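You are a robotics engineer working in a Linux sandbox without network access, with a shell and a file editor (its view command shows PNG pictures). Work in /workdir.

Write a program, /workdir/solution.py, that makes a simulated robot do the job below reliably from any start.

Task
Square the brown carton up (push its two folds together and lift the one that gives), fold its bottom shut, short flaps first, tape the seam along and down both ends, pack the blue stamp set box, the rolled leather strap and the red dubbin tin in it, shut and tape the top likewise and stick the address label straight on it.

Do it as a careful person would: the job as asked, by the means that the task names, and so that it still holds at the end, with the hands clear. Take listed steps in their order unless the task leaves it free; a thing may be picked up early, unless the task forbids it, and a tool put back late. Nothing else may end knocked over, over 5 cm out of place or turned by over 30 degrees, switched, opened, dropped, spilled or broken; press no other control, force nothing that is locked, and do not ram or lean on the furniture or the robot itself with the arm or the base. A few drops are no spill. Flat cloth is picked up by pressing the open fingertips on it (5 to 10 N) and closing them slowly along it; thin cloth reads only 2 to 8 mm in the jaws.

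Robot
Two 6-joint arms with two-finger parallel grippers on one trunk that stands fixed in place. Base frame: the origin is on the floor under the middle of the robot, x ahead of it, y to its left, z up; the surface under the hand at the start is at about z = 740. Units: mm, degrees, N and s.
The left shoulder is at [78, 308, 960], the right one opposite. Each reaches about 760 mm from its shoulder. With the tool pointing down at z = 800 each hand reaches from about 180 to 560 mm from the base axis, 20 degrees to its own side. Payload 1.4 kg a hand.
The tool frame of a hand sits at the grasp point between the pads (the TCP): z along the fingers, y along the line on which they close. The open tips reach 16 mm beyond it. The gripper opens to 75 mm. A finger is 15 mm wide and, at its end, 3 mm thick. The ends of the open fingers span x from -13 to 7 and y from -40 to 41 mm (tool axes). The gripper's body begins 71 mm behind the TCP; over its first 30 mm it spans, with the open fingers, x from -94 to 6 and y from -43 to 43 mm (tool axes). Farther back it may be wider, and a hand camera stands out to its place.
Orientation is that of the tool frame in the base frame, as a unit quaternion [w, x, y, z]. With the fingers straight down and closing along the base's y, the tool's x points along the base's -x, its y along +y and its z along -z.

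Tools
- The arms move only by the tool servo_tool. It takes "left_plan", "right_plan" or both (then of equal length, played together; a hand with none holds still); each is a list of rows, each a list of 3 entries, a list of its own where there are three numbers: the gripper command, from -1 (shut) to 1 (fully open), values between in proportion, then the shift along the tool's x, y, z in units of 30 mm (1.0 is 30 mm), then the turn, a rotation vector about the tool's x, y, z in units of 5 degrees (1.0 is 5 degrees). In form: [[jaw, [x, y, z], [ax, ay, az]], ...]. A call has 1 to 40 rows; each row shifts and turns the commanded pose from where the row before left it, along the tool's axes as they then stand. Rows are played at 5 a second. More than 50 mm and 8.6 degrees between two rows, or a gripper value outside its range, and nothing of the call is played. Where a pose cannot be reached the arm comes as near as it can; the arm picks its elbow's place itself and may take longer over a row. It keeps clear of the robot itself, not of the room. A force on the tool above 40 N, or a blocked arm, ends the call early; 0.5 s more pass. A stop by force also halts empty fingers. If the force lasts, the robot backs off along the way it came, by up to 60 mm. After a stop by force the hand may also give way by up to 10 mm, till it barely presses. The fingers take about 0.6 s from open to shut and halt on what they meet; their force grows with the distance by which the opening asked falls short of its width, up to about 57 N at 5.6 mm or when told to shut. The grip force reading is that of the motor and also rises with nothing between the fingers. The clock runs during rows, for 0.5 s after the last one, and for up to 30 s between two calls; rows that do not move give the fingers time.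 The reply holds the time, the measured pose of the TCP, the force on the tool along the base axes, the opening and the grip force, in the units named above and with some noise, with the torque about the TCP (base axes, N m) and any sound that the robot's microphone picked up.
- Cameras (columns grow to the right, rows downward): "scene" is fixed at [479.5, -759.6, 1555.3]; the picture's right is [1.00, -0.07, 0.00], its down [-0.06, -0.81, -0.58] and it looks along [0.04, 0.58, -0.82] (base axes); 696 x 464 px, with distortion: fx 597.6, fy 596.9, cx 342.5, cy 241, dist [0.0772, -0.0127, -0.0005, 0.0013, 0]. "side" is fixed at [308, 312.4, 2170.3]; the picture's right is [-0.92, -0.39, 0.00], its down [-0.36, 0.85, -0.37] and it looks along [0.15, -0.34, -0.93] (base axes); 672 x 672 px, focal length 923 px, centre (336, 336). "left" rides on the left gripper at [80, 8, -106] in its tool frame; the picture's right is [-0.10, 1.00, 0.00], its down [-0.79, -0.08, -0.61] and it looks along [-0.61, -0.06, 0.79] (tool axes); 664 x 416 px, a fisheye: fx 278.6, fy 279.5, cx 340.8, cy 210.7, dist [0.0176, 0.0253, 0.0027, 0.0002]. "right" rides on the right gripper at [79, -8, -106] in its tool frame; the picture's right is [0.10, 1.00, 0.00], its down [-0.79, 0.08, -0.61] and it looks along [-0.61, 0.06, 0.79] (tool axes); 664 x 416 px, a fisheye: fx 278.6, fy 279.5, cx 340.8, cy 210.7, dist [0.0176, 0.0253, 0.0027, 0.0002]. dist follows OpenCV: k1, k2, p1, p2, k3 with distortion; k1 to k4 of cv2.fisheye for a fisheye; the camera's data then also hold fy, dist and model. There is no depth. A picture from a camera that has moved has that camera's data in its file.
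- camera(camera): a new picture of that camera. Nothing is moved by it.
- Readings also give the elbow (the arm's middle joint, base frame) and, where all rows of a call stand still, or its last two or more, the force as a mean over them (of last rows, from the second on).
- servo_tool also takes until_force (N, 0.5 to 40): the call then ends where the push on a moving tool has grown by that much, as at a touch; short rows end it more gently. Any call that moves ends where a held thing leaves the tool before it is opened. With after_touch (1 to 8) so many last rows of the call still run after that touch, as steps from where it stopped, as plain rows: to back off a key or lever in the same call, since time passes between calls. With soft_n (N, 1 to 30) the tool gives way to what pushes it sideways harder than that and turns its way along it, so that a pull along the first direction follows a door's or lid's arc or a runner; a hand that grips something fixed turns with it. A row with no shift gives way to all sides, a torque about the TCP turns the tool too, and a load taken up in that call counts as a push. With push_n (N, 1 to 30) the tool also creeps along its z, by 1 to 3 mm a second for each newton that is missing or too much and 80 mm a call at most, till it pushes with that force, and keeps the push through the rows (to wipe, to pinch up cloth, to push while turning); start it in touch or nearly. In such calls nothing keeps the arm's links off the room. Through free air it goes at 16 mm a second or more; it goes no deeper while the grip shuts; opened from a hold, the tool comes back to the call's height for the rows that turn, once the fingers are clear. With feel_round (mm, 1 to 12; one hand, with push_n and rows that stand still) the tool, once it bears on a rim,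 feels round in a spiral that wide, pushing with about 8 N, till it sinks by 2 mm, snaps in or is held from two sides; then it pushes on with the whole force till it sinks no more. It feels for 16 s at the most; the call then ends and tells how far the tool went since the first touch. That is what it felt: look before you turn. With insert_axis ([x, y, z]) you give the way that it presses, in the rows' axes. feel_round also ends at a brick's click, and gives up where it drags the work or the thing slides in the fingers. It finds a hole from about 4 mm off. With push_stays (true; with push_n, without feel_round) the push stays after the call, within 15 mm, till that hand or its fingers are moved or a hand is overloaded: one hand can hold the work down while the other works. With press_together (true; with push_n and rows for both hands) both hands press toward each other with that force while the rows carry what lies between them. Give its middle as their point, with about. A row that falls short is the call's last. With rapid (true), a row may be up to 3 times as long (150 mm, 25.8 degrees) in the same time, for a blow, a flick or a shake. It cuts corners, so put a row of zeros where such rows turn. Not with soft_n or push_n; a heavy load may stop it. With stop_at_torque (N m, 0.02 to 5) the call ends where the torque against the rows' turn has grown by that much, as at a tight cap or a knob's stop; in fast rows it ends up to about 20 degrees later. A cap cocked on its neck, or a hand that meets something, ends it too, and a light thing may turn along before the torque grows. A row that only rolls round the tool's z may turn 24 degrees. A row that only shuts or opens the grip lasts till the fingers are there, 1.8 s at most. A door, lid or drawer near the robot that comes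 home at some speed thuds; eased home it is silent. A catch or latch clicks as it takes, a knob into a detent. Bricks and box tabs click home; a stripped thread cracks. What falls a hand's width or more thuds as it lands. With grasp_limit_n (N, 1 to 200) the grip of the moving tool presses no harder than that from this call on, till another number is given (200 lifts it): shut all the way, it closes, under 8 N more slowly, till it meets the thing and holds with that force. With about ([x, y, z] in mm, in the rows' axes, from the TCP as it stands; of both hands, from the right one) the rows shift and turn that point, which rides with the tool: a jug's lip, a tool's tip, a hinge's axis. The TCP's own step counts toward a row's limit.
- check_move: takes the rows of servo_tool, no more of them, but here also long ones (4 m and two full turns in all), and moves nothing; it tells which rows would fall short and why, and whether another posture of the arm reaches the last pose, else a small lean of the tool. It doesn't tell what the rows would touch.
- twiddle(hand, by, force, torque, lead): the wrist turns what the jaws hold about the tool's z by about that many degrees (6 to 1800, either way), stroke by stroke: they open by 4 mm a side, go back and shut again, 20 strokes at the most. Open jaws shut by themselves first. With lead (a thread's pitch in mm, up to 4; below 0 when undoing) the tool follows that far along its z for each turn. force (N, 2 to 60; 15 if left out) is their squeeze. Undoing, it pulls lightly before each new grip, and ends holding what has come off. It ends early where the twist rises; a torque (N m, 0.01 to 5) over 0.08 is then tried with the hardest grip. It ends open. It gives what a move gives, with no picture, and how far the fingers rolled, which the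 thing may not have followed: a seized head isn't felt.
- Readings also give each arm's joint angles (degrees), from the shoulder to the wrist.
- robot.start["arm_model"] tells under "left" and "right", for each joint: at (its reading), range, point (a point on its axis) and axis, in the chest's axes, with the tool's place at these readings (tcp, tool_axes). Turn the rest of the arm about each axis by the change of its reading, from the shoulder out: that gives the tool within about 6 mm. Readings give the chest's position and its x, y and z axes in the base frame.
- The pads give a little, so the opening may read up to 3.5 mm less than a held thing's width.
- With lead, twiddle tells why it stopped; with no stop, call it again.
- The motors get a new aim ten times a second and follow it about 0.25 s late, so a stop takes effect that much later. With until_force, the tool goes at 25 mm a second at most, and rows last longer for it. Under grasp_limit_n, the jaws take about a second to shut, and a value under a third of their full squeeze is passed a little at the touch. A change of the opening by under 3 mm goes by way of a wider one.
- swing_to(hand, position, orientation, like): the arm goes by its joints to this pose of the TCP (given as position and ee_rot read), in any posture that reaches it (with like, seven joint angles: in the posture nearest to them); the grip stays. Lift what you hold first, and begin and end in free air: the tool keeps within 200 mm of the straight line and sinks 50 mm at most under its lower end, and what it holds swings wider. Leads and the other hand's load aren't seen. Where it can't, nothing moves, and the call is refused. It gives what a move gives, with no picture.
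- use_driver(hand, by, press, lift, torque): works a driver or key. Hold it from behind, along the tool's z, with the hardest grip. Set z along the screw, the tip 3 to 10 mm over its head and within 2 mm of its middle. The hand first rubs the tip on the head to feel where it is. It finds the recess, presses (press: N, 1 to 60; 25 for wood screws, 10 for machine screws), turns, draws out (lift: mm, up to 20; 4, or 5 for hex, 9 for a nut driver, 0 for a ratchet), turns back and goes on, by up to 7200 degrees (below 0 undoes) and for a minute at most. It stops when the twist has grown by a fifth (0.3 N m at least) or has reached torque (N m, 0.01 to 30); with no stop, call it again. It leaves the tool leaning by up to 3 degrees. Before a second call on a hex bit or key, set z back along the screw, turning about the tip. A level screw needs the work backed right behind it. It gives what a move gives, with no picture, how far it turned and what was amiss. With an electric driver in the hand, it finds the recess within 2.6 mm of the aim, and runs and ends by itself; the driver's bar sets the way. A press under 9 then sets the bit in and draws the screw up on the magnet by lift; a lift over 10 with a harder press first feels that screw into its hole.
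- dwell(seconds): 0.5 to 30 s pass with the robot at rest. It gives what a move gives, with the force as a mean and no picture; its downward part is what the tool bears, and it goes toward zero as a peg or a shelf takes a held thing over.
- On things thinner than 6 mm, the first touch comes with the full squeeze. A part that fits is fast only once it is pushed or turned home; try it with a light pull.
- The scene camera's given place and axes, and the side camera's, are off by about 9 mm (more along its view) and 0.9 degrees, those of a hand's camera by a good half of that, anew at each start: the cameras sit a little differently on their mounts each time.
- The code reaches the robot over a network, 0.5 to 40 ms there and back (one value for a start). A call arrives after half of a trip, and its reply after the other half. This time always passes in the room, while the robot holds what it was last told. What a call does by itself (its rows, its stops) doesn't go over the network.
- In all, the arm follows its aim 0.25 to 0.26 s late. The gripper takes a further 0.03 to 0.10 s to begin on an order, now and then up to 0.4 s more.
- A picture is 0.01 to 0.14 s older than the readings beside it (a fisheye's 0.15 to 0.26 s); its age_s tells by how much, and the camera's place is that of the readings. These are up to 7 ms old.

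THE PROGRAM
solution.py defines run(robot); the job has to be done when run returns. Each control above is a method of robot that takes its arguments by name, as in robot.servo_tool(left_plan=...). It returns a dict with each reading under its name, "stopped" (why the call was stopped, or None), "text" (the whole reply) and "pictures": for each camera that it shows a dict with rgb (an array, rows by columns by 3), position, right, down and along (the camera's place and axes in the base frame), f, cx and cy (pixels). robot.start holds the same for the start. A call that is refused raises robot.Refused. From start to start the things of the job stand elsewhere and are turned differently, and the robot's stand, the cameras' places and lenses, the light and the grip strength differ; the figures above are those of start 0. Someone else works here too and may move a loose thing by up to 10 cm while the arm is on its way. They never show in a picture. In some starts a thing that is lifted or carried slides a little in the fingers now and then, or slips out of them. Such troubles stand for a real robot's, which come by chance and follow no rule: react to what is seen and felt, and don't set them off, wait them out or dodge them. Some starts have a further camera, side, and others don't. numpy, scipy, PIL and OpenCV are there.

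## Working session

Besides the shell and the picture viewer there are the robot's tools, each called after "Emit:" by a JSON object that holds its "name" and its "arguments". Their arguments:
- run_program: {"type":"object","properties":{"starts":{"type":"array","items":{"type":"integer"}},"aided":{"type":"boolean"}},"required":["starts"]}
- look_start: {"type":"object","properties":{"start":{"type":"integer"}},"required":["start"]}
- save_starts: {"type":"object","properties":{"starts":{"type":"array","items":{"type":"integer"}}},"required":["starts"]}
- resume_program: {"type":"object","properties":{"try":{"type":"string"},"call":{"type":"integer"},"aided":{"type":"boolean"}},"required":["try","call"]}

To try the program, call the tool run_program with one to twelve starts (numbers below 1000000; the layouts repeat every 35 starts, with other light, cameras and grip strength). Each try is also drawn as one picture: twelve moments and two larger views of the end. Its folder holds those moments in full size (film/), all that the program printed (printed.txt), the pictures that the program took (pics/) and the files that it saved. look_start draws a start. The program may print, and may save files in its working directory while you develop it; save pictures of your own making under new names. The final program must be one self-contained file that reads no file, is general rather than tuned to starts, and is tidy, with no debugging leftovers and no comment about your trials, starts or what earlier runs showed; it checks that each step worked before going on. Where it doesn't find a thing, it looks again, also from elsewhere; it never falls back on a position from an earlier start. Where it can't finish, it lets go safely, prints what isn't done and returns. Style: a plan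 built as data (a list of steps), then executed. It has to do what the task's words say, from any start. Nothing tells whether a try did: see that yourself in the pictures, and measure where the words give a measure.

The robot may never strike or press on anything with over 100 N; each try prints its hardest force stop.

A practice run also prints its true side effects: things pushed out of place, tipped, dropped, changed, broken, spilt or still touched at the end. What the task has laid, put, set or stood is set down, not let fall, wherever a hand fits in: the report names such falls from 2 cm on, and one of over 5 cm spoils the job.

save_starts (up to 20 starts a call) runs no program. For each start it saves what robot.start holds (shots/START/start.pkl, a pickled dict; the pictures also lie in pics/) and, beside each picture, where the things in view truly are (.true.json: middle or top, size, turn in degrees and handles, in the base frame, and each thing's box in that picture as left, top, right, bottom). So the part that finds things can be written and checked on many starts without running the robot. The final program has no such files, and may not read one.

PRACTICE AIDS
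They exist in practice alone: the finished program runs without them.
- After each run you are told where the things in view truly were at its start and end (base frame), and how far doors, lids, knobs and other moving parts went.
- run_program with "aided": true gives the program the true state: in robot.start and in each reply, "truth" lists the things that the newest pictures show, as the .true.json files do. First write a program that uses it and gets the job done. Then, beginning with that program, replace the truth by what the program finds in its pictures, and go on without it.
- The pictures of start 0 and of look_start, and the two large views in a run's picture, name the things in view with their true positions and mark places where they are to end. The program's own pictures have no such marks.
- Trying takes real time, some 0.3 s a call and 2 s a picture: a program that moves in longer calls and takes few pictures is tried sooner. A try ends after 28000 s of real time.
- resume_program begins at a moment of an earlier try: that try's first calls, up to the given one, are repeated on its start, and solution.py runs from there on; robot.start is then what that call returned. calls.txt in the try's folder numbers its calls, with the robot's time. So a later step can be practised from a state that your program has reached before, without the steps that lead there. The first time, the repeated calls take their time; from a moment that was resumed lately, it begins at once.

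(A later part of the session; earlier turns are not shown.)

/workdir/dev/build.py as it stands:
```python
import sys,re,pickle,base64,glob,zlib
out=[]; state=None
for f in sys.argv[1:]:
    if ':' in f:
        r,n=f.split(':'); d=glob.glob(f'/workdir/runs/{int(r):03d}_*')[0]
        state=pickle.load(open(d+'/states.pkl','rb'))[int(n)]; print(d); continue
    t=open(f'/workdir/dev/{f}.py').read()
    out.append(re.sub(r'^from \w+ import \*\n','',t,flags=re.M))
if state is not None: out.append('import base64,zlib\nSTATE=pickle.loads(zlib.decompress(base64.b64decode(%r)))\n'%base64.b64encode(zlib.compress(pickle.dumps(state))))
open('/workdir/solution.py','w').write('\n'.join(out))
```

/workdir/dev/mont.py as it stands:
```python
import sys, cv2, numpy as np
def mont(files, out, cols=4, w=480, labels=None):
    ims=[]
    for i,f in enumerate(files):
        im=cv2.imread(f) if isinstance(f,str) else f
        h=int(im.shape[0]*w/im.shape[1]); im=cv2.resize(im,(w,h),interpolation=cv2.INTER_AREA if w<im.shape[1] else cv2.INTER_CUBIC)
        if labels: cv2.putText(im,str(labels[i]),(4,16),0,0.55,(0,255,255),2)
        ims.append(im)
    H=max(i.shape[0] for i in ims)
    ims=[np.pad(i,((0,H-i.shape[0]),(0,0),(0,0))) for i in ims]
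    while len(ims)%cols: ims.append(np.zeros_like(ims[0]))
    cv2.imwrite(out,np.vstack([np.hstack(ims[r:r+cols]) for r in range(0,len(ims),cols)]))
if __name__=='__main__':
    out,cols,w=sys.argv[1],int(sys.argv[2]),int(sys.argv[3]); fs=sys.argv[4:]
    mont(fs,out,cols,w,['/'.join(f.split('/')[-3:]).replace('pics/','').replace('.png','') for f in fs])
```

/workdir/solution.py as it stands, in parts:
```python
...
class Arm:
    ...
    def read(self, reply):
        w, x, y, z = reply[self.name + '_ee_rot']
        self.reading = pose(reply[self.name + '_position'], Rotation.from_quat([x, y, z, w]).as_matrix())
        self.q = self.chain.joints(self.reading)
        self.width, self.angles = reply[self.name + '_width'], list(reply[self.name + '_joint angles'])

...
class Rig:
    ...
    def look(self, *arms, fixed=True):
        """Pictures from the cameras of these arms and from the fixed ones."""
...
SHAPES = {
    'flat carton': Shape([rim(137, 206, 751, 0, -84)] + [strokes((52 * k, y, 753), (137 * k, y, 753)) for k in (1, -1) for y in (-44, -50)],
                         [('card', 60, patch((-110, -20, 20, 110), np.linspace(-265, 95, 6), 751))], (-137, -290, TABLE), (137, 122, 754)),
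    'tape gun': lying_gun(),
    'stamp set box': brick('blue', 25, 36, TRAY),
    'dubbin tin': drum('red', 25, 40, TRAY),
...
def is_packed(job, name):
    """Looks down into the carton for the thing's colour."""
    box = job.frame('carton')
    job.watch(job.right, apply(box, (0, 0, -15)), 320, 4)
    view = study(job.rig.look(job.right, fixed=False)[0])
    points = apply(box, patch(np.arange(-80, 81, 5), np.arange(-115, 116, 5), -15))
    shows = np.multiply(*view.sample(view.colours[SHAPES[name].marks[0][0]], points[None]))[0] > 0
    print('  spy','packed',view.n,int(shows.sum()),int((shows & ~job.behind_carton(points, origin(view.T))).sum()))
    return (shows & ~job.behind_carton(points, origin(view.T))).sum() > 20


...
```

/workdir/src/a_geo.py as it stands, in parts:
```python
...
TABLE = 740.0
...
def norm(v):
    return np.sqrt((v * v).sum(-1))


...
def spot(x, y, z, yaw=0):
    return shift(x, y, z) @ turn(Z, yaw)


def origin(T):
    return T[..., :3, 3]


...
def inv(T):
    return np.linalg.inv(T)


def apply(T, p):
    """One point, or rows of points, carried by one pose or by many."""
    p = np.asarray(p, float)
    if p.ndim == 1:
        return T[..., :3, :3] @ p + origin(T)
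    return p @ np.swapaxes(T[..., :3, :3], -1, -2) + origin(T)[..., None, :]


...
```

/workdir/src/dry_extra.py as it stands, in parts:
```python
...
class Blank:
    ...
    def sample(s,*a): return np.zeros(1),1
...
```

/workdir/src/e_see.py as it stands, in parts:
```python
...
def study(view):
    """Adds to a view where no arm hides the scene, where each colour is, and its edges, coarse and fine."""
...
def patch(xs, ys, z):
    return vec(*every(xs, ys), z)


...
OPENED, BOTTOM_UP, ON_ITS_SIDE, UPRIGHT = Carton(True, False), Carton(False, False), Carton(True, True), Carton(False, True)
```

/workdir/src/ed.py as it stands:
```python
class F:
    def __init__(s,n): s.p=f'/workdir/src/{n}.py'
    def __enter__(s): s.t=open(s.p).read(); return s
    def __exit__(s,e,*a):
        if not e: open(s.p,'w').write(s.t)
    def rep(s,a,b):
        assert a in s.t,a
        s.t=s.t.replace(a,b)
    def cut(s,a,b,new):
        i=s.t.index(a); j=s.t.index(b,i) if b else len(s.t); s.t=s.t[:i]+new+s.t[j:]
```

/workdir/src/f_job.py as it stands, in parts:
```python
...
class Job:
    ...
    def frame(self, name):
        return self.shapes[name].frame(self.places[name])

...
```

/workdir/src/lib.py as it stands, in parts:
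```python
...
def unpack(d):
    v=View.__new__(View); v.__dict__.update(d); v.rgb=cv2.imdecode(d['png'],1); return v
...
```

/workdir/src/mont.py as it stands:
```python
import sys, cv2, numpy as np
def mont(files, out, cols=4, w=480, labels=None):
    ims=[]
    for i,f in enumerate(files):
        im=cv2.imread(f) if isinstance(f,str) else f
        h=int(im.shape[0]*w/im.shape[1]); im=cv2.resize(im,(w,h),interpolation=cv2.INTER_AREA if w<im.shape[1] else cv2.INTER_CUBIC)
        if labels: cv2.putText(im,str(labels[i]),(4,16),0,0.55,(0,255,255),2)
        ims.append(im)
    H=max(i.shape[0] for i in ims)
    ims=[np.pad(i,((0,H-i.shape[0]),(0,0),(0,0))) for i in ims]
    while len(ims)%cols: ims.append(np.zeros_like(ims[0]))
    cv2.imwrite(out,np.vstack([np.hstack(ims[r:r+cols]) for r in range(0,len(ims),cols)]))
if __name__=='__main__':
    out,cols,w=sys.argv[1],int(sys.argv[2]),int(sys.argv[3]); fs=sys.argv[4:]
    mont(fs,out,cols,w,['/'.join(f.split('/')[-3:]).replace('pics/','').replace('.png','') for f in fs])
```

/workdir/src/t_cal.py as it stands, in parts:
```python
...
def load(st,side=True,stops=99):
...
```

```bash
cd /workdir && cat src/_e.py | head -60; cat src/t_col2.py | head -60; cat src/z_dev.py; cat src/pics.py; ls runs/109_start1033 runs/109_start1033/pics | head -40
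```

```text
from ed import *
with F('f_job') as f:
    f.cut("def put_carton(","def carrying_paths",'''def stands_at(job, destination, within):
    return norm((job.places['carton'][:3] - destination) * [1, 1, 3]) <= within


def put_carton(job, shape, destination, within=30):
    """Sees to it that the carton lies this way up at about this place."""
    job.find_carton()
    if job.shapes['carton'] is not shape or not stands_at(job, destination, within):
        carry_carton(job, shape, destination)
        job.find_carton()
    require(job.shapes['carton'] is shape, 'the carton has not turned over')
    job.guises['carton'] = [shape]
    require(stands_at(job, destination, within), 'the carton is not in its place')


''')
with F('g_job') as f:
    f.rep("""        job.find_again(name)
        if ease_of""","""        if not stands_at(job, PACKING, 55):
            put_carton(job, UPRIGHT, PACKING, 55)
        job.find_again(name)
        if ease_of""")
from t_cal import *
np.set_printoptions(precision=2)
S={}
for st in (1,2,10,17,19,30):
    A,V,B,W=pickle.load(open(f'/tmp/cal{st}.pkl','rb')); T={t['name']:t for v in V for t in v.truth}
    for key,name,p in (('tin','red dubbin tin',(0,0,784)),('strap','rolled leather strap',(0,0,776)),('blue','blue stamp set box',(38,14,780)),('label','address label',(-12,-5,815)),('feeder','label feeder',(0,45,815)),('tray','prize tray',(0,0,744)),('hub','red tape gun',(32,-8,795)),('handle','red tape gun',(-90,-16,780)),('card','brown carton',(0,20,752))):
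        t=T.get(name)
        if not t: continue
        P=apply(spot(*t['centre'][:2],0,t['yaw']),p)+vec(np.arange(-6,7,3)[:,None],np.arange(-6,7,3),0)
        for v in V:
            c=origin(v.T); d=unit(P[2,2]-c); w=v.arms[:,:3]-c; k=w@d
            if ((k>30)&(norm(w-k[:,None]*d)<v.arms[:,3]+12)).any(): continue
            a,ok=v.sample(np.log(blur(v.rgb.astype(np.float32),1)+6),P)
            if ok.all(): r,g,b=np.median(a.reshape(-1,3),0); S.setdefault(key,[]).append([r-g,g-b,g-np.log(np.percentile(v.rgb[...,1],85)+6)])
for k,a in S.items(): print(k,len(a),*np.percentile(a,[3,20,50,80,97],axis=0).T)
from h_plan import *
import pickle, sys, types, base64, zlib, contextlib, traceback, time
np.set_printoptions(precision=1, suppress=True, linewidth=200)
def I(v): return ','.join(str(int(round(float(x)))) for x in v)
class Tap:
    def __init__(s, robot, n):
        s.r, s.start, s.Refused, s.n, s.truth, s.t = robot, robot.start, robot.Refused, n, {}, 0
    def __getattr__(s, name):
        def call(**k):
            r = getattr(s.r, name)(**k); s.n += 1; s.t = r.get('time', s.t)
            if name == 'camera': s.truth.update({t['name']: t for t in r.get('truth', [])})
            else: s.last = r
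            if set(str(r.get('heard') or '').replace(',', ' ').split()) - {'rip'}: print('   ', s.n, 'heard', r['heard'])
            if r.get('stopped'): print('   ', s.n, 'STOP', r['stopped'])
            for key in r:
                if 'out of reach' in key:
                    print('   ', s.n, key[:10], r[key])
            return r
        return call
LOG, FITS, STATES, VERBOSE, JOB = [], [], {}, 1, []
def tell(tap):
    out = []
    for k, t in sorted(tap.truth.items()):
        if 'now' in t:
            if abs(t['now']) > 2 and abs(t['now']-90) > 1.5 and k[13:] not in ('back wall', 'right wall'): out.append(''.join(w[:2 if w == 'back' else 1] for w in k.split()[2:]) + '=%d' % t['now'])
        elif k == 'brown carton': out.append(f"{I(t['centre'])} y{t['yaw']:.0f} t{t['tilt']}")
    return ' '.join(out)
def pack_view(v):
    d = {k: getattr(v, k) for k in ('name', 'given', 'T', 'focal', 'centre', 'fisheye', 'dist', 'posture', 'arms', 'n')}
    d['png'] = cv2.imencode('.png', v.rgb)[1]; return d
def instrument():
    look, search, play, evidence = Rig.look, Job.search, Rig.play, Shape.evidence
    def look2(s, *a, **k):
        s.robot.truth = {}; V = look(s, *a, **k)
        for i, v in enumerate(V): v.n = s.robot.n - len(V) + 1 + i; LOG.append({**pack_view(v), 'truth': dict(s.robot.truth)})
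        return V
    def evidence2(s, x, views):
        e = evidence(s, x, views); FITS.append((s, x, [v.n for v in views], e))
        return e
    def search2(s, name, *a, **k):
        n0 = len(FITS); ok = search(s, name, *a, **k)
        if len(FITS) == n0: print('  see', name, 'hidden'); return ok
        f = max(FITS[n0:], key=lambda f: min(1.5 * f[3][0], f[3][1]) if f[0].marks else f[3][0])
        if VERBOSE or not ok or f[3][0] < .45: print('  see', s.rig.robot.n, name, I(f[1]), 'ev', *[I(np.array(f[3][:1 + bool(f[0].marks)]) * 100) for f in FITS[n0:]], '' if ok else 'NO', *(['|', tell(s.rig.robot)] if name == 'carton' else [])); return ok
    def play2(s, paths, *a, **k):
        try: play(s, paths, *a, **k)
        finally:
            if TRACE[0] <= s.step <= TRACE[1] and hasattr(s.robot, 'r') and 'last' in s.robot.__dict__:
                who = [f for f in traceback.extract_stack()[:-1] if f.name not in ('move', 'jaws', '<lambda>')][-1]
                if who.name not in ('settle', 'travel', 'survey') or who.name == 'settle' and len(s.right.held) == len(GUN_BALLS):
                    n = s.robot.n
                    if FILM:
                        fixed, s.fixed = s.fixed, {c: x for c, x in s.fixed.items() if c in FILM}; s.look(*[a for a in s.arms if a.name in FILM]); s.fixed = fixed
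                    print('   ', n, who.name[:9], *[f"{a.name[0]} e{I(change(a.goal, a.here)) if len(a.held) != len(GUN_BALLS) or 'carton' not in JOB[0].places else 'R' + I(a.astray @ JOB[0].frame('carton')[:3, :3])} F{I(s.robot.last[a.name + '_ft_force'])} w{a.width:.0f}/{s.robot.last[a.name + '_gripper_force']:.0f}" for a in paths], 'rip' * str(s.robot.last.get('heard')).count('rip'), *(['|', tell(s.robot)] if FILM else []))
    seat = seat_of_gun
    def seat2(v, T):
        g = seat(v, T); print('  held', v.n, change(np.eye(4), inv(TAPING_GRASPS[0]) @ g)); return g
    globals()['seat_of_gun'] = seat2
    Rig.look, Job.search, Rig.play, Shape.evidence = look2, search2, play2, evidence2
def peek(job):
    rig=job.rig; fixed, rig.fixed = rig.fixed, {'scene': rig.fixed['scene']}; rig.look(); rig.fixed = fixed; return rig.robot.truth
class Held(Shape): pass
Arm.adrift = False
def register():
    m = sys.modules['sol'] = types.ModuleType('sol'); m.__dict__.update(globals())
    for c in list(globals().values()):
        if isinstance(c, type) and c.__module__ == Failed.__module__ and c is not Failed: c.__module__ = 'sol'
def run(robot):
    register(); instrument()
    with open('out.txt', 'w', buffering=1) as f, contextlib.redirect_stdout(f):
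        if STATE:
            first, n, job = pickle.loads(zlib.decompress(base64.b64decode(STATE))); job.rig.robot = Tap(robot, n); job.shapes.update(SHAPES); [a.read(robot.start) for a in job.rig.arms]
            for k, v in dict(guises={}, holding={}, homes={'tape gun': job.gun_home[0]} if getattr(job, 'gun_home', 0) else {}).items(): job.__dict__.setdefault(k, v)
            job.guises.update({n: [s, *GUISES.get(n, ())] for n, s in SHAPES.items()})
            if 'carton' in job.shapes:
                c = job.shapes['carton']; job.guises['carton'] = [s for s in (OPENED, BOTTOM_UP, ON_ITS_SIDE, UPRIGHT) if (s.lying, s.shut) == (c.lying, c.shut)]; job.shapes['carton'] = job.guises['carton'][0]
        else: first, job = 0, Job(Tap(robot, 0))
        tap = job.rig.robot; JOB.append(job)
        try:
            for k, (name, step, *args) in list(enumerate(PLAN + TIDYING))[first:LAST + 1]:
                job.rig.step = k
                if RETRY: require(carry_out(job, name, step, *args), 'gave up')
                else: step(job, *args)
                job.rig.wait(0.5); job.rig.robot = None; STATES[k + 1] = tap.n, pickle.dumps((k + 1, tap.n, job)); job.rig.robot = tap
                print(f'DONE {k} {name} call {tap.n} t={tap.t:.0f}')
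        except Exception as e:
            print('FAIL', tap.n, repr(e), [f'{f.name}:{f.lineno}' for f in traceback.extract_tb(e.__traceback__)[1:]])
            job.rig.look(*job.rig.arms)
    pickle.dump((LOG, FITS), open('log.pkl', 'wb')); pickle.dump(STATES, open('states.pkl', 'wb'))
# pics.py RUN.START cols w cams t0 t1 : program's own pictures between two times
import sys,glob,json,cv2,numpy as np
r,_,s=sys.argv[1].partition('.'); d=glob.glob(f'/workdir/runs/{int(r):03d}_start{s}')[0]
cols,w=int(sys.argv[2]),int(sys.argv[3]); cams=sys.argv[4].split(','); t0,t1=map(float,sys.argv[5:7])
calls=[l.split() for l in open(d+'/calls.txt') if l.strip()]; times=[(int(c[0]),float(c[1])) for c in calls if c[3].startswith('camera')]
files=sorted(glob.glob(d+'/pics/*.png'),key=lambda f:int(f.split('/')[-1].split('_')[0]))[-len(times):]
ims=[]
for f,(n,t) in zip(files,times):
    if t0<=t<=t1 and f.split('_')[-1][:-4] in cams:
        im=cv2.resize(cv2.imread(f),(w,w*2//3),interpolation=cv2.INTER_AREA); cv2.putText(im,f'{n} {t:.0f}s',(2,14),0,.5,(0,255,255),2); ims.append(im)
ims=ims[:24]; ims+=[0*ims[0]]*(-len(ims)%cols)
cv2.imwrite('/workdir/v/a.png',np.vstack([np.hstack(ims[i:i+cols]) for i in range(0,len(ims),cols)])); print(len(files),len(times),len(ims))
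runs/109_start1033:
calls.txt
film
film.png
pics
printed.txt
solution.py

runs/109_start1033/pics:
000_left.json
000_left.png
000_right.json
000_right.png
000_scene.json
000_scene.png
000_side.json
000_side.png
003_left.json
003_left.png
004_right.json
004_right.png
005_scene.json
005_scene.png
006_side.json
006_side.png
009_left.json
009_left.png
010_right.json
010_right.png
014_left.json
014_left.png
015_right.json
015_right.png
019_left.json
019_left.png
020_right.json
020_right.png
023_left.json
023_left.png
024_right.json
```

```bash
cd /workdir && cat src/b_cam.py; cat src/h_plan.py; grep -n "def look" -A28 src/c_rig.py
```

```text
from a_geo import *
# ---------------------------------------------------------------------------------------------------- cameras


def blur(image, sigma):
    return cv2.GaussianBlur(image, (0, 0), sigma)


class View:
    """One picture with its lens, its place as given and its place T as calibrated."""

    def __init__(self, name, data):
        self.name = name
        self.rgb = np.ascontiguousarray(data['rgb'])
        u, _, vt = np.linalg.svd(np.column_stack([data['right'], data['down'], data['along']]))
        self.given = self.T = pose(data['position'], u @ vt)
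        self.focal = vec(data['f'], data.get('fy', data['f']))
        self.centre = vec(data['cx'], data['cy'])
        self.fisheye = data.get('model') == 'fisheye'
        self.dist = np.array(data.get('dist', np.zeros(5)), float)
        self.posture = None
        self.arms = np.zeros((0, 4))

    def project(self, points):
        """The pixels of points, and whether they are in the picture."""
        p = (np.asarray(points, float) - origin(self.T)) @ self.T[:3, :3]
        if self.fisheye:
            angle = np.arctan2(norm(p[..., :2]), p[..., 2])
            xy = unit(p[..., :2]) * (angle * np.polyval(np.r_[self.dist[3::-1], 1], angle ** 2))[..., None]
            seen = angle < 1.1
        else:
            x, y = np.moveaxis(p[..., :2] / np.maximum(p[..., 2:], 1), -1, 0)
            rr, (k1, k2, p1, p2, k3) = x * x + y * y, self.dist
            s = 1 + rr * (k1 + rr * (k2 + rr * k3)) + 2 * (p1 * y + p2 * x)
            xy, seen = vec(x * s + p2 * rr, y * s + p1 * rr), rr < 1
        uv = xy * self.focal + self.centre
        return uv, seen & ((uv > 1) & (uv < np.array(self.rgb.shape[1::-1]) - 2)).all(-1)

    def rays(self, uv):
        K = np.r_[np.c_[np.diag(self.focal), self.centre], [Z]]
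        undistort = cv2.fisheye.undistortPoints if self.fisheye else cv2.undistortPoints
        xy = undistort(np.array(uv, float).reshape(-1, 1, 2), K, self.dist)[:, 0]
        return unit(vec(*xy.T, 1)) @ self.T[:3, :3].T

    def sample(self, image, points):
        uv, seen = self.project(points)
        return cv2.remap(image, uv.astype(np.float32), None, cv2.INTER_LINEAR), seen
from g_job import *
# --------------------------------------------------------------------------------------------------- the plan


def clear_hands(job):
    for arm in job.rig.arms:
        job.rest(arm)


PLAN = [
    ('find the things', survey),
    ('square the carton up', square_up),
    ('lay the tape gun ready', bring_gun, GUN_STAND),
    ('stand the carton bottom up', put_carton, BOTTOM_UP, WORK),
    ('fold the bottom shut', fold_shut, WORK),
    ('tape the bottom', tape_seam),
    ('lay the carton on its side', put_carton, ON_ITS_SIDE, TURNING, 50),
    ('stand the carton upright', put_carton, UPRIGHT, PACKING),
    ('pack the stamp set box', pack, 'stamp set box'),
    ('pack the leather strap', pack, 'leather strap'),
    ('pack the dubbin tin', pack, 'dubbin tin'),
    ('fold the top shut', fold_shut, PACKING),
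    ('tape the top', tape_seam),
    ('push the carton within easy reach', make_room),
    ('peel the label off', peel_label),
    ('lay the label on the top', lay_label),
    ('press the label down', press_label),
    ('see that the label sits straight', check_label),
]
TIDYING = [
    ('put the tape gun back', return_gun),
    ('take the hands clear', clear_hands),
]


def recover(job, arm):
    """Frees a hand after a mishap: it lays down what it still holds, and what it has lost is noted as lost."""
    job.rig.wait(1)
    name = job.holding.get(arm)
    if name and arm.width < 10:
        job.let_go(arm)
        del job.rig.room[name]
    job.rig.withdraw(arm)
    if job.holding.get(arm) == 'tape gun':
        lay_gun(job, job.frame(name))
    elif arm in job.holding:
        set_down(job, arm, down_to(footing(job, job.places[name]) @ job.grasp[arm]))
    job.rest(arm)


def succeeds(job, what, action, *arguments):
    try:
        action(job, *arguments)
    except (Failed, ValueError, job.rig.robot.Refused) as trouble:
        print(f'Could not {what}: {trouble}.')
        return False
    return True


def carry_out(job, what, step, *arguments):
    """Tries a step a few times."""
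    for _ in range(5):
        if succeeds(job, what, step, *arguments):
            return True
        for arm in job.rig.arms[::-1]:
            any(succeeds(job, f'free the {arm.name} hand', recover, arm) for _ in range(3))
    return False


def run(robot):
    job, undone = Job(robot), []
    for step in PLAN:
        if undone or not carry_out(job, *step):
            undone.append(step[0])
    for step in TIDYING:
        if not carry_out(job, *step):
            undone.append(step[0])
    print(f"Not done: {'; '.join(undone)}." if undone else 'The carton is packed, taped and labelled.')
304:    def look(self, *arms, fixed=True):
305-        """Pictures from the cameras of these arms and from the fixed ones."""
306-        if arms:
307-            self.wait(0.5)
308-        views = []
309-        for source in [*arms, *(self.fixed if fixed else ())]:
310-            name = getattr(source, 'name', source)
311-            view = View(name, self.robot.camera(camera=name)['pictures'][name])
312-            if source in arms:
313-                view.posture = source.q, source.loads()
314-                view.T = source.true_camera(view, source.flaws)
315-            else:
316-                view.T = nudge(view.given, self.fixed[name])
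317-            view.arms = np.concatenate([arm.balls() for arm in self.arms])
318-            views.append(view)
319-        return views
```

```bash
cd /workdir && cat src/lib.py; ls runs/*/log.pkl | wc -l; cat runs/109_start1033/printed.txt | head -20; grep -n "PACKING =\|PACKING," src/*_job.py | head -3; grep -n "def watch" -A16 src/f_job.py
```

```text
import sys,glob,pickle,os
sys.path.insert(0,'/workdir')
import solution as S
from solution import *
from mont import mont
S.register()
def rundir(r):
    if r=='-': return max(glob.glob('/workdir/runs/*'))
    r,_,s=r.partition('.'); return glob.glob(f'/workdir/runs/{int(r):03d}_start{s or "*"}')[0]
def unpack(d):
    v=View.__new__(View); v.__dict__.update(d); v.rgb=cv2.imdecode(d['png'],1); return v
def logs(r):
    L,F=pickle.load(open(rundir(r)+'/log.pkl','rb')); return {d['n']:d for d in L},F
def state(r,k): return pickle.loads(pickle.load(open(rundir(r)+'/states.pkl','rb'))[k][1])[2]
def draw(v,fits):
    im=v.rgb[...,::-1].copy()
    for s,x in fits:
        uv,ok=v.project(s.outline(x)); ok&=s.showing(x,v)>0
        for p in uv[ok][::2]: cv2.circle(im,tuple(int(a) for a in np.round(p*8)),7,(0,255,0),-1,cv2.LINE_AA,3)
    return im
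139
Could not pack the leather strap: the leather strap is not in the carton.
The carton is packed, taped and labelled.
src/f_job.py:18:PACKING = np.array([472.0, -274, 28])
src/g_job.py:326:        if not stands_at(job, PACKING, 55):
src/g_job.py:327:            put_carton(job, UPRIGHT, PACKING, 55)
62:    def watch(self, arm, target, distance=260, slant=20, side=0 * Z, away_from=None):
63-        """Turns a hand's camera on a point: from near where the hand is, from one side, or from well away from a place."""
64-        yaw, pitch, roll, share = every(np.arange(-120, 121, 15), slant + np.array([0, -12, 12, 24]), (0, -40, 40), (1, 0.85, 1.2))
65-        eyes = pose(target) @ aim(yaw, pitch, roll) @ shift(z=-distance * share)
66-        poses = eyes @ SIGHT
67-        cost = norm(arm.joints(poses) - arm.q) / 12 + np.abs(pitch - slant) / 4 + np.abs(share - 1) * 20
68-        cost += 30 * self.behind_carton(target, origin(eyes)) + 150 * (eyes[:, :3, 2] @ side)
69-        if away_from is not None:
70-            cost -= np.minimum(norm(origin(poses) - away_from), 200) / 8
71-        self.rig.travel(arm, poses[self.rig.choose(arm, poses[:, None], cost, opening=75)], None if arm.held.size else 75)
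72-
73-    def match(self, shape, views, guess, reach, tries):
74-        """Fits a shape in the views that show most of where it may be. Gives how sure the fit is, and the place."""
75-        def best(points):
76-            return sorted(views, key=lambda v: -np.multiply(*v.sample(v.open, points[None])).mean())[:6]
77-        if tries > 400:
78-            area = patch(*(guess[:2] + np.outer(np.linspace(-1, 1, 5), reach[:2])).T, TABLE + 30)
```

```bash
cd /workdir/src && cat > x_pack.py <<'E'
from lib import *
import copy
rows=[]
for d in sorted(glob.glob('/workdir/runs/*/log.pkl'))[-70:]:
    try: L,F=pickle.load(open(d,'rb'))
    except Exception as e: continue
    for e in L:
        if e['name']!='right': continue
        c=e['truth'].get('brown carton')
        if not c: continue
        fs=[f for f in F if max(f[2])<e['n'] and hasattr(f[0],'lying')]
        if not fs: continue
        f=fs[-1]
        if (f[0].lying,f[0].shut)!=(UPRIGHT.lying,UPRIGHT.shut): continue
        x=f[1]; box=spot(x[0],x[1],TABLE+HALF[2] if 'HALF' in globals() else 790,x[2])
        t=apply(box,(0,0,-15))-origin(e['T']); k=t@e['T'][:3,2]
        if norm(t-k*e['T'][:3,2])>25 or not 250<k<400 or e['T'][2,2]>-0.85: continue
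        rows.append((d.split('/')[-2],e,box))
print(len(rows)); pickle.dump(rows,open('/tmp/packrows.pkl','wb'))
E
grep -n "def frame" -A6 f_job.py; grep -n "class Carton" -A32 e_see.py | grep -n "frame\|spot" ; grep -n "^[A-Z_, ]* = " e_see.py | head -20; time python3 x_pack.py
```

```text
41:    def frame(self, name):
42-        return self.shapes[name].frame(self.places[name])
43-
44-    def hold(self, arm, name, grasp, body):
45-        self.holding[arm], self.grasp[arm], arm.held = name, grasp, carry(inv(grasp), body)
46-        self.guises[name] = guises_of(name)
47-        self.rig.room.pop(name, None)
4:227-    Its frame lies amid the walls with y along the seam. It stands with one end up, or lies with its axis along x.
20:243-        frame = self.frame(x)[..., None, :, :]
22:245-            frame = frame @ shift(z=(WIDE - 2) * (cos(shear) - 1)) @ turn(Y, -90)
23:246-        walls = frame @ pose(middles) @ turn(Z, np.array([0, 90, 180, 270]) + heading(across) * [0, 1, 0, 1]) @ shift(2)
5:ALONG = np.linspace(0.08, 0.92, 6)[:, None]
96:        T = self.parts(x)[..., self.owners, :, :]
109:        T = self.frame(x)
169:GUN_BOUNDS = (-154, -28, -18), (-20, -5, 18), (-10, -38, -29), (85, 60, 29), (85, -62, -29), (154, 0, 29), (-52, -35, -29), (0, 24, -26)
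196:TRAY = TABLE + 4
197:SHAPES = {
210:STUCK_LABEL = Shape([rim(57, 38, 0)], [('white', 40, patch((-50, -15, 15, 50), (-33, 33), 0))], level=TABLE + 107)
212:GUISES = {'tape gun': [standing_gun(-1, 23, 790), upturned_gun(), standing_gun(1, 7, 786), standing_gun(-1, 38, 780)],
218:LONG, WIDE, FLAP = 122.0, 87.0, 86.0  # half the carton's length and width between the walls' middles, a flap's depth
219:FAR, LEFT, NEAR, RIGHT = range(4)
220:HINGES = np.array([51.0, 47, 51, 47])  # from the walls' middle to the far, left, near and right flaps' hinges
221:TOP = 53.0
256:        T = self.parts(x)
276:OPENED, BOTTOM_UP, ON_ITS_SIDE, UPRIGHT = Carton(True, False), Carton(False, False), Carton(True, True), Carton(False, True)
0
real	0m2.689s
user	0m0.882s
sys	0m1.149s
```

```bash
cd /workdir/src && sed -n 70,135p e_see.py; sed -n 222,276p e_see.py
```

```text
class Shape:
    """A rigid thing, placed by (x, y, yaw).

    Marks are (colour, weight, points), bounds are pairs of corners, and it can be grasped every so many degrees of turn.
    """

    tilt = np.eye(4)

    def __init__(self, edges, marks, *bounds, level=0, tilt=tilt, turns=180):
        self.edges, self.marks, self.bounds = np.concatenate(edges), marks, bounds
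        self.level, self.tilt, self.turns = level, tilt, turns
        self.owners = np.zeros(len(self.edges), int)

    def frame(self, x):
        return spot(x[..., 0], x[..., 1], self.level, x[..., 2]) @ self.tilt

    def parts(self, x):
        return self.frame(x)[..., None, :, :]

    def blocks(self, x):
        return [block(self.frame(x), *corners) for corners in zip(self.bounds[::2], self.bounds[1::2])]

    def showing(self, x, view):
        return np.ones(self.edges.shape[:2])

    def outline(self, x):
        T = self.parts(x)[..., self.owners, :, :]
        return self.edges @ np.swapaxes(T[..., :3, :3], -1, -2) + origin(T)[..., None, :]

    def edge_fit(self, outline, view, scale, showing):
        """How strong an edge the view shows along each stroke."""
        uv, seen = view.project(outline)
        way = unit(uv[..., -1, :] - uv[..., 0, :])
        pixels = uv.astype(np.float32).reshape(len(uv), -1, 2)
        gx, gy = (np.einsum('nes,nesc->nec', seen * showing, cv2.remap(g, pixels, None, cv2.INTER_LINEAR).reshape(seen.shape + (3,)))
                  for g in view.edges[scale])
        return (norm(gx * way[..., 1:] - gy * way[..., :1]) / len(ALONG)) ** 1.5

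    def colour_fit(self, x, view):
        T = self.frame(x)
        return sum(weight * np.multiply(*view.sample(view.colours[colour], apply(T, points))).mean(-1)
                   for colour, weight, points in self.marks)

    def fit(self, views, guess, reach, tries=400):
        """The best place within reach of the guess, found by breeding the best of many random ones."""
        random, guess, reach = np.random.default_rng(1), np.array(guess, float), np.array(reach, float)
        pool = np.r_[[guess], guess + random.uniform(-1, 1, (tries, len(guess))) * reach]
        for scale, keep, widest, rounds in ((0, 30, 1.0, 4), (0, 10, 0.5, 3), (1, 8, 0.3, 4), (1, 4, 0.1, 4)):
            showing = [self.showing(pool[0], view) for view in views]

            def score(x):
                outline = self.outline(x)
                edges = sum(self.edge_fit(outline[:, s.any(1)], v, scale, s[s.any(1)]).sum(-1) for v, s in zip(views, showing))
                colour = sum(self.colour_fit(x, v) for v in views) if self.marks or tries > 400 else 0
                return edges + colour - (((x - guess) / (reach + 1e-9)) ** 2).sum(-1)
            scores = score(pool)
            for _ in range(rounds):
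                best = np.argsort(-scores)[:keep]
                size = widest * 0.04 ** random.random((120, 1)) * (random.random((120, len(guess))) < 0.5)
                young = pool[random.choice(best, 120)] + random.normal(size=size.shape) * size * reach
                young = np.clip(young, guess - reach, guess + reach)
                pool, scores = np.r_[pool[best], young], np.r_[scores[best], score(young)]
            pool = pool[np.argsort(-scores)[:40]]
        return pool[0]

    def evidence(self, x, views):


class Carton(Shape):
    """The opened carton, placed by (x, y, yaw, shear, and how far its far, left, near and right upper flaps are folded).

    Its frame lies amid the walls with y along the seam. It stands with one end up, or lies with its axis along x.
    Its other end, the lower or farther one, has straight flaps or is shut.
    """

    def __init__(self, lying, shut):
        self.lying, self.shut, self.marks = lying, shut, ()
        self.level = TABLE + (WIDE + 2 if lying else 53 if shut else 137)
        self.halves = np.r_[vec(2, [LONG, WIDE] * 2, HINGES), vec(2, [LONG - 1, WIDE - 3] * 4, FLAP / 2)]
        rims = [rim(half[1] + 1, half[2], 2)[..., [2, 0, 1]] for half in self.halves]
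        self.edges = np.concatenate(rims)
        self.owners = np.repeat(np.arange(12), [len(r) for r in rims])

    def parts(self, x):
        shear = x[..., 3:4]
        across = vec(cos(shear), -sin(shear), 0)
        middles = (WIDE - 2) * across * [[1], [0], [-1], [0]] + (LONG - 2) * Y * [[0], [1], [0], [-1]]
        frame = self.frame(x)[..., None, :, :]
        if self.lying:
            frame = frame @ shift(z=(WIDE - 2) * (cos(shear) - 1)) @ turn(Y, -90)
        walls = frame @ pose(middles) @ turn(Z, np.array([0, 90, 180, 270]) + heading(across) * [0, 1, 0, 1]) @ shift(2)
        upper = walls @ shift(z=HINGES) @ turn(Y, -x[..., 4:]) @ shift(z=FLAP / 2)
        lower = walls @ turn(X, 180) @ shift(z=HINGES) @ turn(Y, -90 * self.shut) @ shift(z=FLAP / 2)
        return np.concatenate([walls, upper, lower], -3)

    def blocks(self, x):
        return list(zip(self.parts(x), self.halves))

    def colour_fit(self, x, view):
        """How well the panels cover plain card. Shadows mislead it, so it only guides a wide search."""
        T = self.parts(x)
        points = vec(0, *every((-0.7, 0, 0.7), (-0.45, 0.45))) * self.halves[:, None] @ np.swapaxes(T[..., :3, :3], -1, -2)
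        return 80 * np.multiply(*view.sample(view.colours['card'], (points + origin(T)[..., None, :]).reshape(len(x), -1, 3))).mean(-1)

    def showing(self, x, view):
        """Which points no other panel hides. Straight creases and the edges within a shut end hardly show."""
        points, frames = self.outline(x).reshape(-1, 3), inv(self.parts(x))
        local, eye = apply(frames, points), apply(frames, origin(view.T))[:, None]
        t = local[..., :1] / (local[..., :1] - eye[..., :1] + 1e-9)
        through = (np.abs(local + t * (eye - local))[..., 1:] < self.halves[:, None, 1:] + 2).all(-1)
        behind = through & (t[..., 0] > 0) & (t[..., 0] < 1) & (np.abs(local[..., 0]) > 3)
        level = np.abs(np.diff(self.edges[:, :2, 2]))[:, 0] < 1e-6
        is_wall, outward = self.owners < 4, self.edges[:, 0, 2] > 0
        upper = np.where(is_wall, outward, self.owners < 8)
        fold = np.where(upper, x[4 + self.owners % 4], 90 * self.shut)
        crease = level & (is_wall & (fold < 25) | ~is_wall & ~outward)
        within = np.where(upper, min(x[4::2]) > 75, self.shut) & ~is_wall & ((self.owners % 2 == 1) | level & outward)
        return ~behind.any(0).reshape(self.edges.shape[:2]) * ~(crease | within)[:, None] * 1.0


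OPENED, BOTTOM_UP, ON_ITS_SIDE, UPRIGHT = Carton(True, False), Carton(False, False), Carton(True, True), Carton(False, True)
```

```bash
cd /workdir/src && sed -i "s/box=spot(x\[0\],x\[1\],TABLE+HALF\[2\] if 'HALF' in globals() else 790,x\[2\])/box=UPRIGHT.frame(x)/; s/>25 or not 250<k<400 or e\['T'\]\[2,2\]>-0.85/>70 or not 230<k<420 or e['T'][2,2]>-0.8/" x_pack.py && cat >> x_pack.py <<'E'
print(list(rows[0][1]['truth'])[:12])
E
time python3 x_pack.py
```

```text
1
['brown carton', 'blue stamp set box', 'brown carton inside', 'rolled leather strap', 'red dubbin tin', 'address label', 'brown carton left top flap', 'brown carton back top flap', 'brown carton front top flap', 'brown carton right top flap', 'brown carton left wall', 'brown carton back wall']
real	0m1.251s
user	0m0.816s
sys	0m0.562s
```

```bash
cd /workdir/src && cat > /tmp/q.py <<'E'
import sys; sys.path.insert(0,'/workdir/src')
from lib import *
n=0
for d in sorted(glob.glob('/workdir/runs/*/log.pkl'))[-70:]:
    try: L,F=pickle.load(open(d,'rb')); n+=1
    except Exception as e: print(d,repr(e)[:60])
print(n)
L,F=pickle.load(open('/workdir/runs/100_start4/log.pkl','rb'))
for e in L:
    fs=[f for f in F if max(f[2])<e['n'] and hasattr(f[0],'lying')]
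    if e['name']=='right' and fs and (fs[-1][0].lying,fs[-1][0].shut)==(False,True):
        box=UPRIGHT.frame(fs[-1][1]); t=apply(box,(0,0,-15))-origin(e['T']); k=t@e['T'][:3,2]
        print(e['n'],round(k),round(norm(t-k*e['T'][:3,2])),e['T'][2,2].round(2),end=' | ')
E
python3 /tmp/q.py; grep -n "^SIGHT" *.py
```

```text
70
343 58 236 -0.78 | 364 309 117 -0.8 | 370 -150 334 -0.47 | 391 308 119 -0.8 | 397 82 348 -0.9 | 419 305 121 -0.8 | 425 318 133 -0.64 | 432 206 186 -0.11 | 463 198 75 -0.32 | 479 323 135 -0.42 | 484 68 362 -0.92 | 494 58 292 0.4 | 532 281 166 0.02 | 540 367 156 -0.39 | 552 403 126 -0.42 | 573 335 113 -0.18 | 610 286 175 -0.68 | 616 464 292 -0.64 | 631 248 363 -0.65 | f_job.py:19:SIGHT = turn(Y, 16) @ shift(-80, 0, 106)  # the tool, from a line of sight that passes the fingers
```

```bash
cd /workdir/src && sed -i "s/if norm(t-k\*e\['T'\]\[:3,2\])>70 or not 230<k<420 or e\['T'\]\[2,2\]>-0.8: continue/if not 0.3<norm(t-k*e['T'][:3,2])\/k<0.5 or not 230<k<420 or unit(t)[2]>-0.86 or max(x[4:])>45: continue/; s/\[-70:\]/[-110:]/" x_pack.py && python3 x_pack.py && cat > x_pack2.py <<'E'
from lib import *
rows=pickle.load(open('/tmp/packrows.pkl','rb'))
N={'blue':'blue stamp set box','leather':'rolled leather strap','red':'red dubbin tin'}
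def counts(v,pts): 
    v=study(v); return [int((np.multiply(*v.sample(v.colours[c],pts[None]))[0]>0).sum()) for c in N]
seen=set()
for r,e,box in rows:
    key=e['png'].tobytes()[-2000:]
    if key in seen: continue
    seen.add(key)
    pts=apply(box,patch(np.arange(-80,81,5),np.arange(-115,116,5),-15))
    inside=[int(n in e['truth'] and (np.abs(apply(inv(box),e['truth'][n]['centre']))[:2]<[85,120]).all()) for n in N.values()]
    out=[]
    for cast in ((1,1,1),(0.94,1,0.92),(1.08,1,1.08),(1.1,1,0.92)):
        v=unpack(e); v.rgb=np.clip(v.rgb*np.array(cast),0,255).astype(np.uint8); a=counts(v,pts)
        m=np.median(v.sample(v.rgb,pts[None])[0][0],0)
        v.rgb=v.rgb*(np.array([1.33,1,0.73])*m[1]/m); b=counts(v,pts)
        out.append((a,b))
    print(r,e['n'],inside,*[f'{a}>{b}'.replace(' ','') for a,b in out])
E
python3 x_pack2.py | tail -45
```

```text
61
['brown carton', 'blue stamp set box', 'brown carton inside', 'rolled leather strap', 'red dubbin tin', 'address label', 'brown carton left top flap', 'brown carton back top flap', 'brown carton left wall', 'brown carton front top flap', 'brown carton back wall', 'brown carton right top flap']
072_start7 345 [1, 0, 0] [181,0,0]>[142,0,0] [179,0,0]>[142,0,0] [179,0,0]>[142,0,0] [155,0,0]>[142,0,0]
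072_start7 394 [1, 1, 0] [179,76,0]>[141,67,0] [178,0,0]>[141,59,0] [175,81,0]>[142,65,0] [151,78,0]>[141,56,0]
072_start7 421 [1, 1, 1] [190,82,58]>[155,61,55] [186,6,37]>[155,64,63] [188,84,70]>[151,55,42] [160,94,57]>[158,60,42]
074_start19 360 [1, 0, 0] [165,0,0]>[151,0,0] [164,0,0]>[153,0,0] [165,0,0]>[153,0,0] [135,0,0]>[152,0,0]
074_start19 386 [1, 1, 0] [162,72,0]>[157,71,0] [158,0,0]>[157,69,0] [163,88,0]>[157,71,0] [134,70,0]>[157,69,0]
074_start19 413 [1, 1, 1] [159,76,82]>[161,84,83] [157,14,61]>[166,84,84] [160,94,88]>[160,79,83] [132,80,80]>[168,83,83]
074_start19 419 [1, 1, 1] [164,0,0]>[178,0,0] [164,0,0]>[180,0,0] [167,0,0]>[180,0,0] [139,0,0]>[180,0,0]
074_start2 372 [1, 0, 0] [172,0,0]>[149,0,0] [170,0,0]>[151,0,0] [174,0,0]>[150,0,0] [146,0,0]>[149,0,0]
074_start2 400 [1, 1, 0] [166,79,0]>[138,79,0] [164,0,0]>[138,78,0] [166,78,0]>[138,80,0] [142,78,0]>[138,78,0]
074_start2 442 [1, 1, 1] [174,75,87]>[140,85,82] [169,8,26]>[140,80,82] [174,92,93]>[141,79,81] [145,78,83]>[140,79,82]
074_start9 350 [1, 0, 0] [165,0,0]>[153,0,0] [164,0,0]>[156,0,0] [165,0,0]>[153,0,0] [131,0,0]>[156,0,0]
074_start9 376 [1, 1, 0] [171,70,0]>[158,71,0] [167,0,0]>[158,71,0] [170,96,0]>[158,71,0] [135,70,0]>[158,71,0]
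074_start9 409 [1, 1, 1] [171,82,85]>[160,86,85] [169,15,10]>[160,85,85] [171,109,93]>[160,86,85] [141,87,57]>[160,86,84]
077_start28 485 [1, 0, 0] [150,0,0]>[133,0,0] [142,0,0]>[134,0,0] [150,0,0]>[134,0,0] [118,0,0]>[132,0,0]
077_start28 515 [1, 1, 0] [150,75,0]>[142,79,0] [148,0,0]>[143,80,0] [151,90,0]>[143,78,0] [119,75,0]>[143,80,0]
077_start28 538 [1, 1, 0] [151,75,0]>[135,79,0] [145,0,0]>[135,77,0] [151,80,0]>[137,80,0] [112,75,0]>[135,77,0]
077_start28 575 [1, 1, 1] [148,88,86]>[144,87,85] [144,10,79]>[145,84,86] [148,113,88]>[144,85,83] [116,91,82]>[145,84,86]
077_start3 370 [1, 0, 0] [178,0,0]>[147,0,0] [170,0,0]>[148,0,0] [177,0,0]>[147,0,0] [134,0,0]>[148,0,0]
077_start3 427 [1, 1, 0] [173,59,0]>[151,78,0] [169,0,0]>[153,77,0] [174,85,0]>[152,76,0] [127,60,0]>[154,76,0]
077_start3 478 [1, 1, 1] [171,77,44]>[163,85,51] [166,13,7]>[166,86,53] [172,98,70]>[160,85,52] [130,86,25]>[166,87,53]
077_start8 363 [1, 0, 0] [173,0,0]>[155,0,0] [168,0,0]>[155,0,0] [173,2,0]>[156,0,0] [141,0,0]>[155,0,0]
077_start8 416 [1, 1, 0] [147,75,0]>[130,75,0] [144,0,0]>[130,75,0] [147,79,0]>[130,75,0] [118,75,0]>[130,75,0]
077_start8 443 [1, 1, 1] [169,89,72]>[159,84,73] [167,11,37]>[159,81,73] [171,109,81]>[160,85,62] [135,95,63]>[159,82,59]
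100_start12 405 [1, 0, 0] [186,0,0]>[150,0,0] [182,0,0]>[150,0,0] [185,0,0]>[150,0,0] [150,0,0]>[150,0,0]
100_start12 458 [1, 1, 0] [180,68,0]>[142,75,0] [177,0,0]>[146,74,0] [178,90,0]>[145,74,0] [144,70,0]>[145,75,0]
100_start12 486 [1, 1, 1] [187,73,42]>[156,86,83] [182,8,11]>[154,84,80] [187,91,83]>[153,86,79] [148,81,47]>[154,85,64]
100_start15 370 [1, 0, 0] [195,0,0]>[143,0,0] [190,0,0]>[147,0,0] [195,0,0]>[147,0,0] [169,0,0]>[145,0,0]
100_start15 427 [1, 1, 0] [186,74,0]>[150,78,0] [183,0,0]>[151,77,0] [187,83,0]>[151,78,0] [161,77,0]>[151,78,0]
100_start15 456 [1, 1, 1] [190,76,86]>[148,87,83] [190,4,59]>[151,88,83] [192,83,92]>[149,88,83] [161,85,84]>[151,88,83]
100_start28 382 [1, 0, 0] [148,0,0]>[134,0,0] [144,0,0]>[135,0,0] [148,0,0]>[135,0,0] [119,0,0]>[135,0,0]
100_start28 415 [1, 1, 0] [147,75,0]>[137,73,0] [142,0,0]>[138,72,0] [148,97,0]>[137,72,0] [122,74,0]>[138,73,0]
100_start28 443 [1, 1, 1] [149,91,83]>[150,80,82] [148,13,79]>[150,69,81] [149,111,92]>[150,73,81] [126,93,81]>[150,71,81]
100_start4 364 [1, 0, 0] [156,0,0]>[137,0,0] [152,0,0]>[137,0,0] [155,0,0]>[137,0,0] [115,0,0]>[138,0,0]
100_start4 391 [1, 1, 0] [152,49,0]>[131,81,0] [147,0,0]>[131,79,0] [151,89,0]>[132,79,0] [113,52,0]>[131,79,0]
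100_start4 419 [1, 1, 1] [149,70,78]>[142,81,78] [143,20,62]>[141,76,78] [147,106,90]>[143,73,78] [109,75,75]>[142,77,78]
101_start0 370 [1, 0, 0] [176,0,0]>[141,0,0] [172,0,0]>[144,0,0] [174,0,0]>[142,0,0] [149,0,0]>[144,0,0]
101_start0 399 [1, 1, 0] [173,73,0]>[145,79,0] [168,0,0]>[145,78,0] [172,83,0]>[145,79,0] [147,74,0]>[145,79,0]
101_start0 429 [1, 1, 1] [183,81,90]>[152,77,86] [181,12,80]>[156,76,86] [183,81,95]>[150,76,86] [145,89,86]>[156,76,86]
103_start1 371 [1, 0, 0] [174,0,0]>[132,0,0] [171,0,0]>[134,0,0] [173,0,0]>[133,0,0] [134,0,0]>[134,0,0]
103_start1 424 [1, 1, 0] [161,77,0]>[125,85,0] [159,0,0]>[125,83,0] [160,80,0]>[123,82,0] [125,79,0]>[125,83,0]
103_start1 453 [1, 1, 1] [167,85,40]>[140,101,51] [166,5,12]>[142,102,56] [167,85,43]>[139,102,39] [138,101,23]>[141,102,36]
106_start1031 368 [1, 0, 0] [149,0,0]>[159,0,0] [145,0,0]>[159,0,0] [150,0,0]>[159,0,0] [118,0,0]>[160,0,0]
107_start1031 397 [1, 0, 0] [157,0,0]>[148,0,0] [155,0,0]>[149,0,0] [157,0,0]>[148,0,0] [130,0,0]>[148,0,0]
107_start1031 434 [1, 1, 0] [157,64,0]>[153,69,0] [154,0,0]>[155,65,0] [158,92,0]>[155,64,0] [133,65,0]>[155,64,0]
107_start1031 468 [1, 1, 1] [153,74,83]>[153,74,83] [153,12,54]>[153,62,83] [153,105,87]>[153,58,83] [125,80,79]>[153,56,82]
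```

```bash
cd /workdir/src && cat > _e.py <<'E'
from ed import *
with F('g_job') as f:
    f.rep('''    """Looks down into the carton for the thing's colour."""''','''    """Looks down into the carton for the thing's colour. The card sets the white balance."""''')
    f.rep('''    view = study(job.rig.look(job.right, fixed=False)[0])
    points = apply(box, patch(np.arange(-80, 81, 5), np.arange(-115, 116, 5), -15))
    shows = np.multiply(*view.sample(view.colours[SHAPES[name].marks[0][0]], points[None]))[0] > 0
''','''    view = job.rig.look(job.right, fixed=False)[0]
    points = apply(box, patch(np.arange(-80, 81, 5), np.arange(-115, 116, 5), -15))
    card = np.median(view.sample(view.rgb, points[None])[0][0], 0) + 1
    view.rgb = view.rgb * (CARD_HUE * card[1] / card)
    shows = np.multiply(*view.sample(study(view).colours[SHAPES[name].marks[0][0]], points[None]))[0] > 0
''')
with F('e_see') as f:
    f.rep("TOP = 53.0\n","TOP = 53.0\nCARD_HUE = np.array([1.33, 1, 0.73])\n")
E
python3 _e.py && cd .. && python3 src/build.py final && python3 -c "import ast;ast.parse(open('solution.py').read())" && wc solution.py && grep -n "CARD_HUE" solution.py
```

```text
  2059  13889 105587 solution.py
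933:CARD_HUE = np.array([1.33, 1, 0.73])
1855:    view.rgb = view.rgb * (CARD_HUE * card[1] / card)
```

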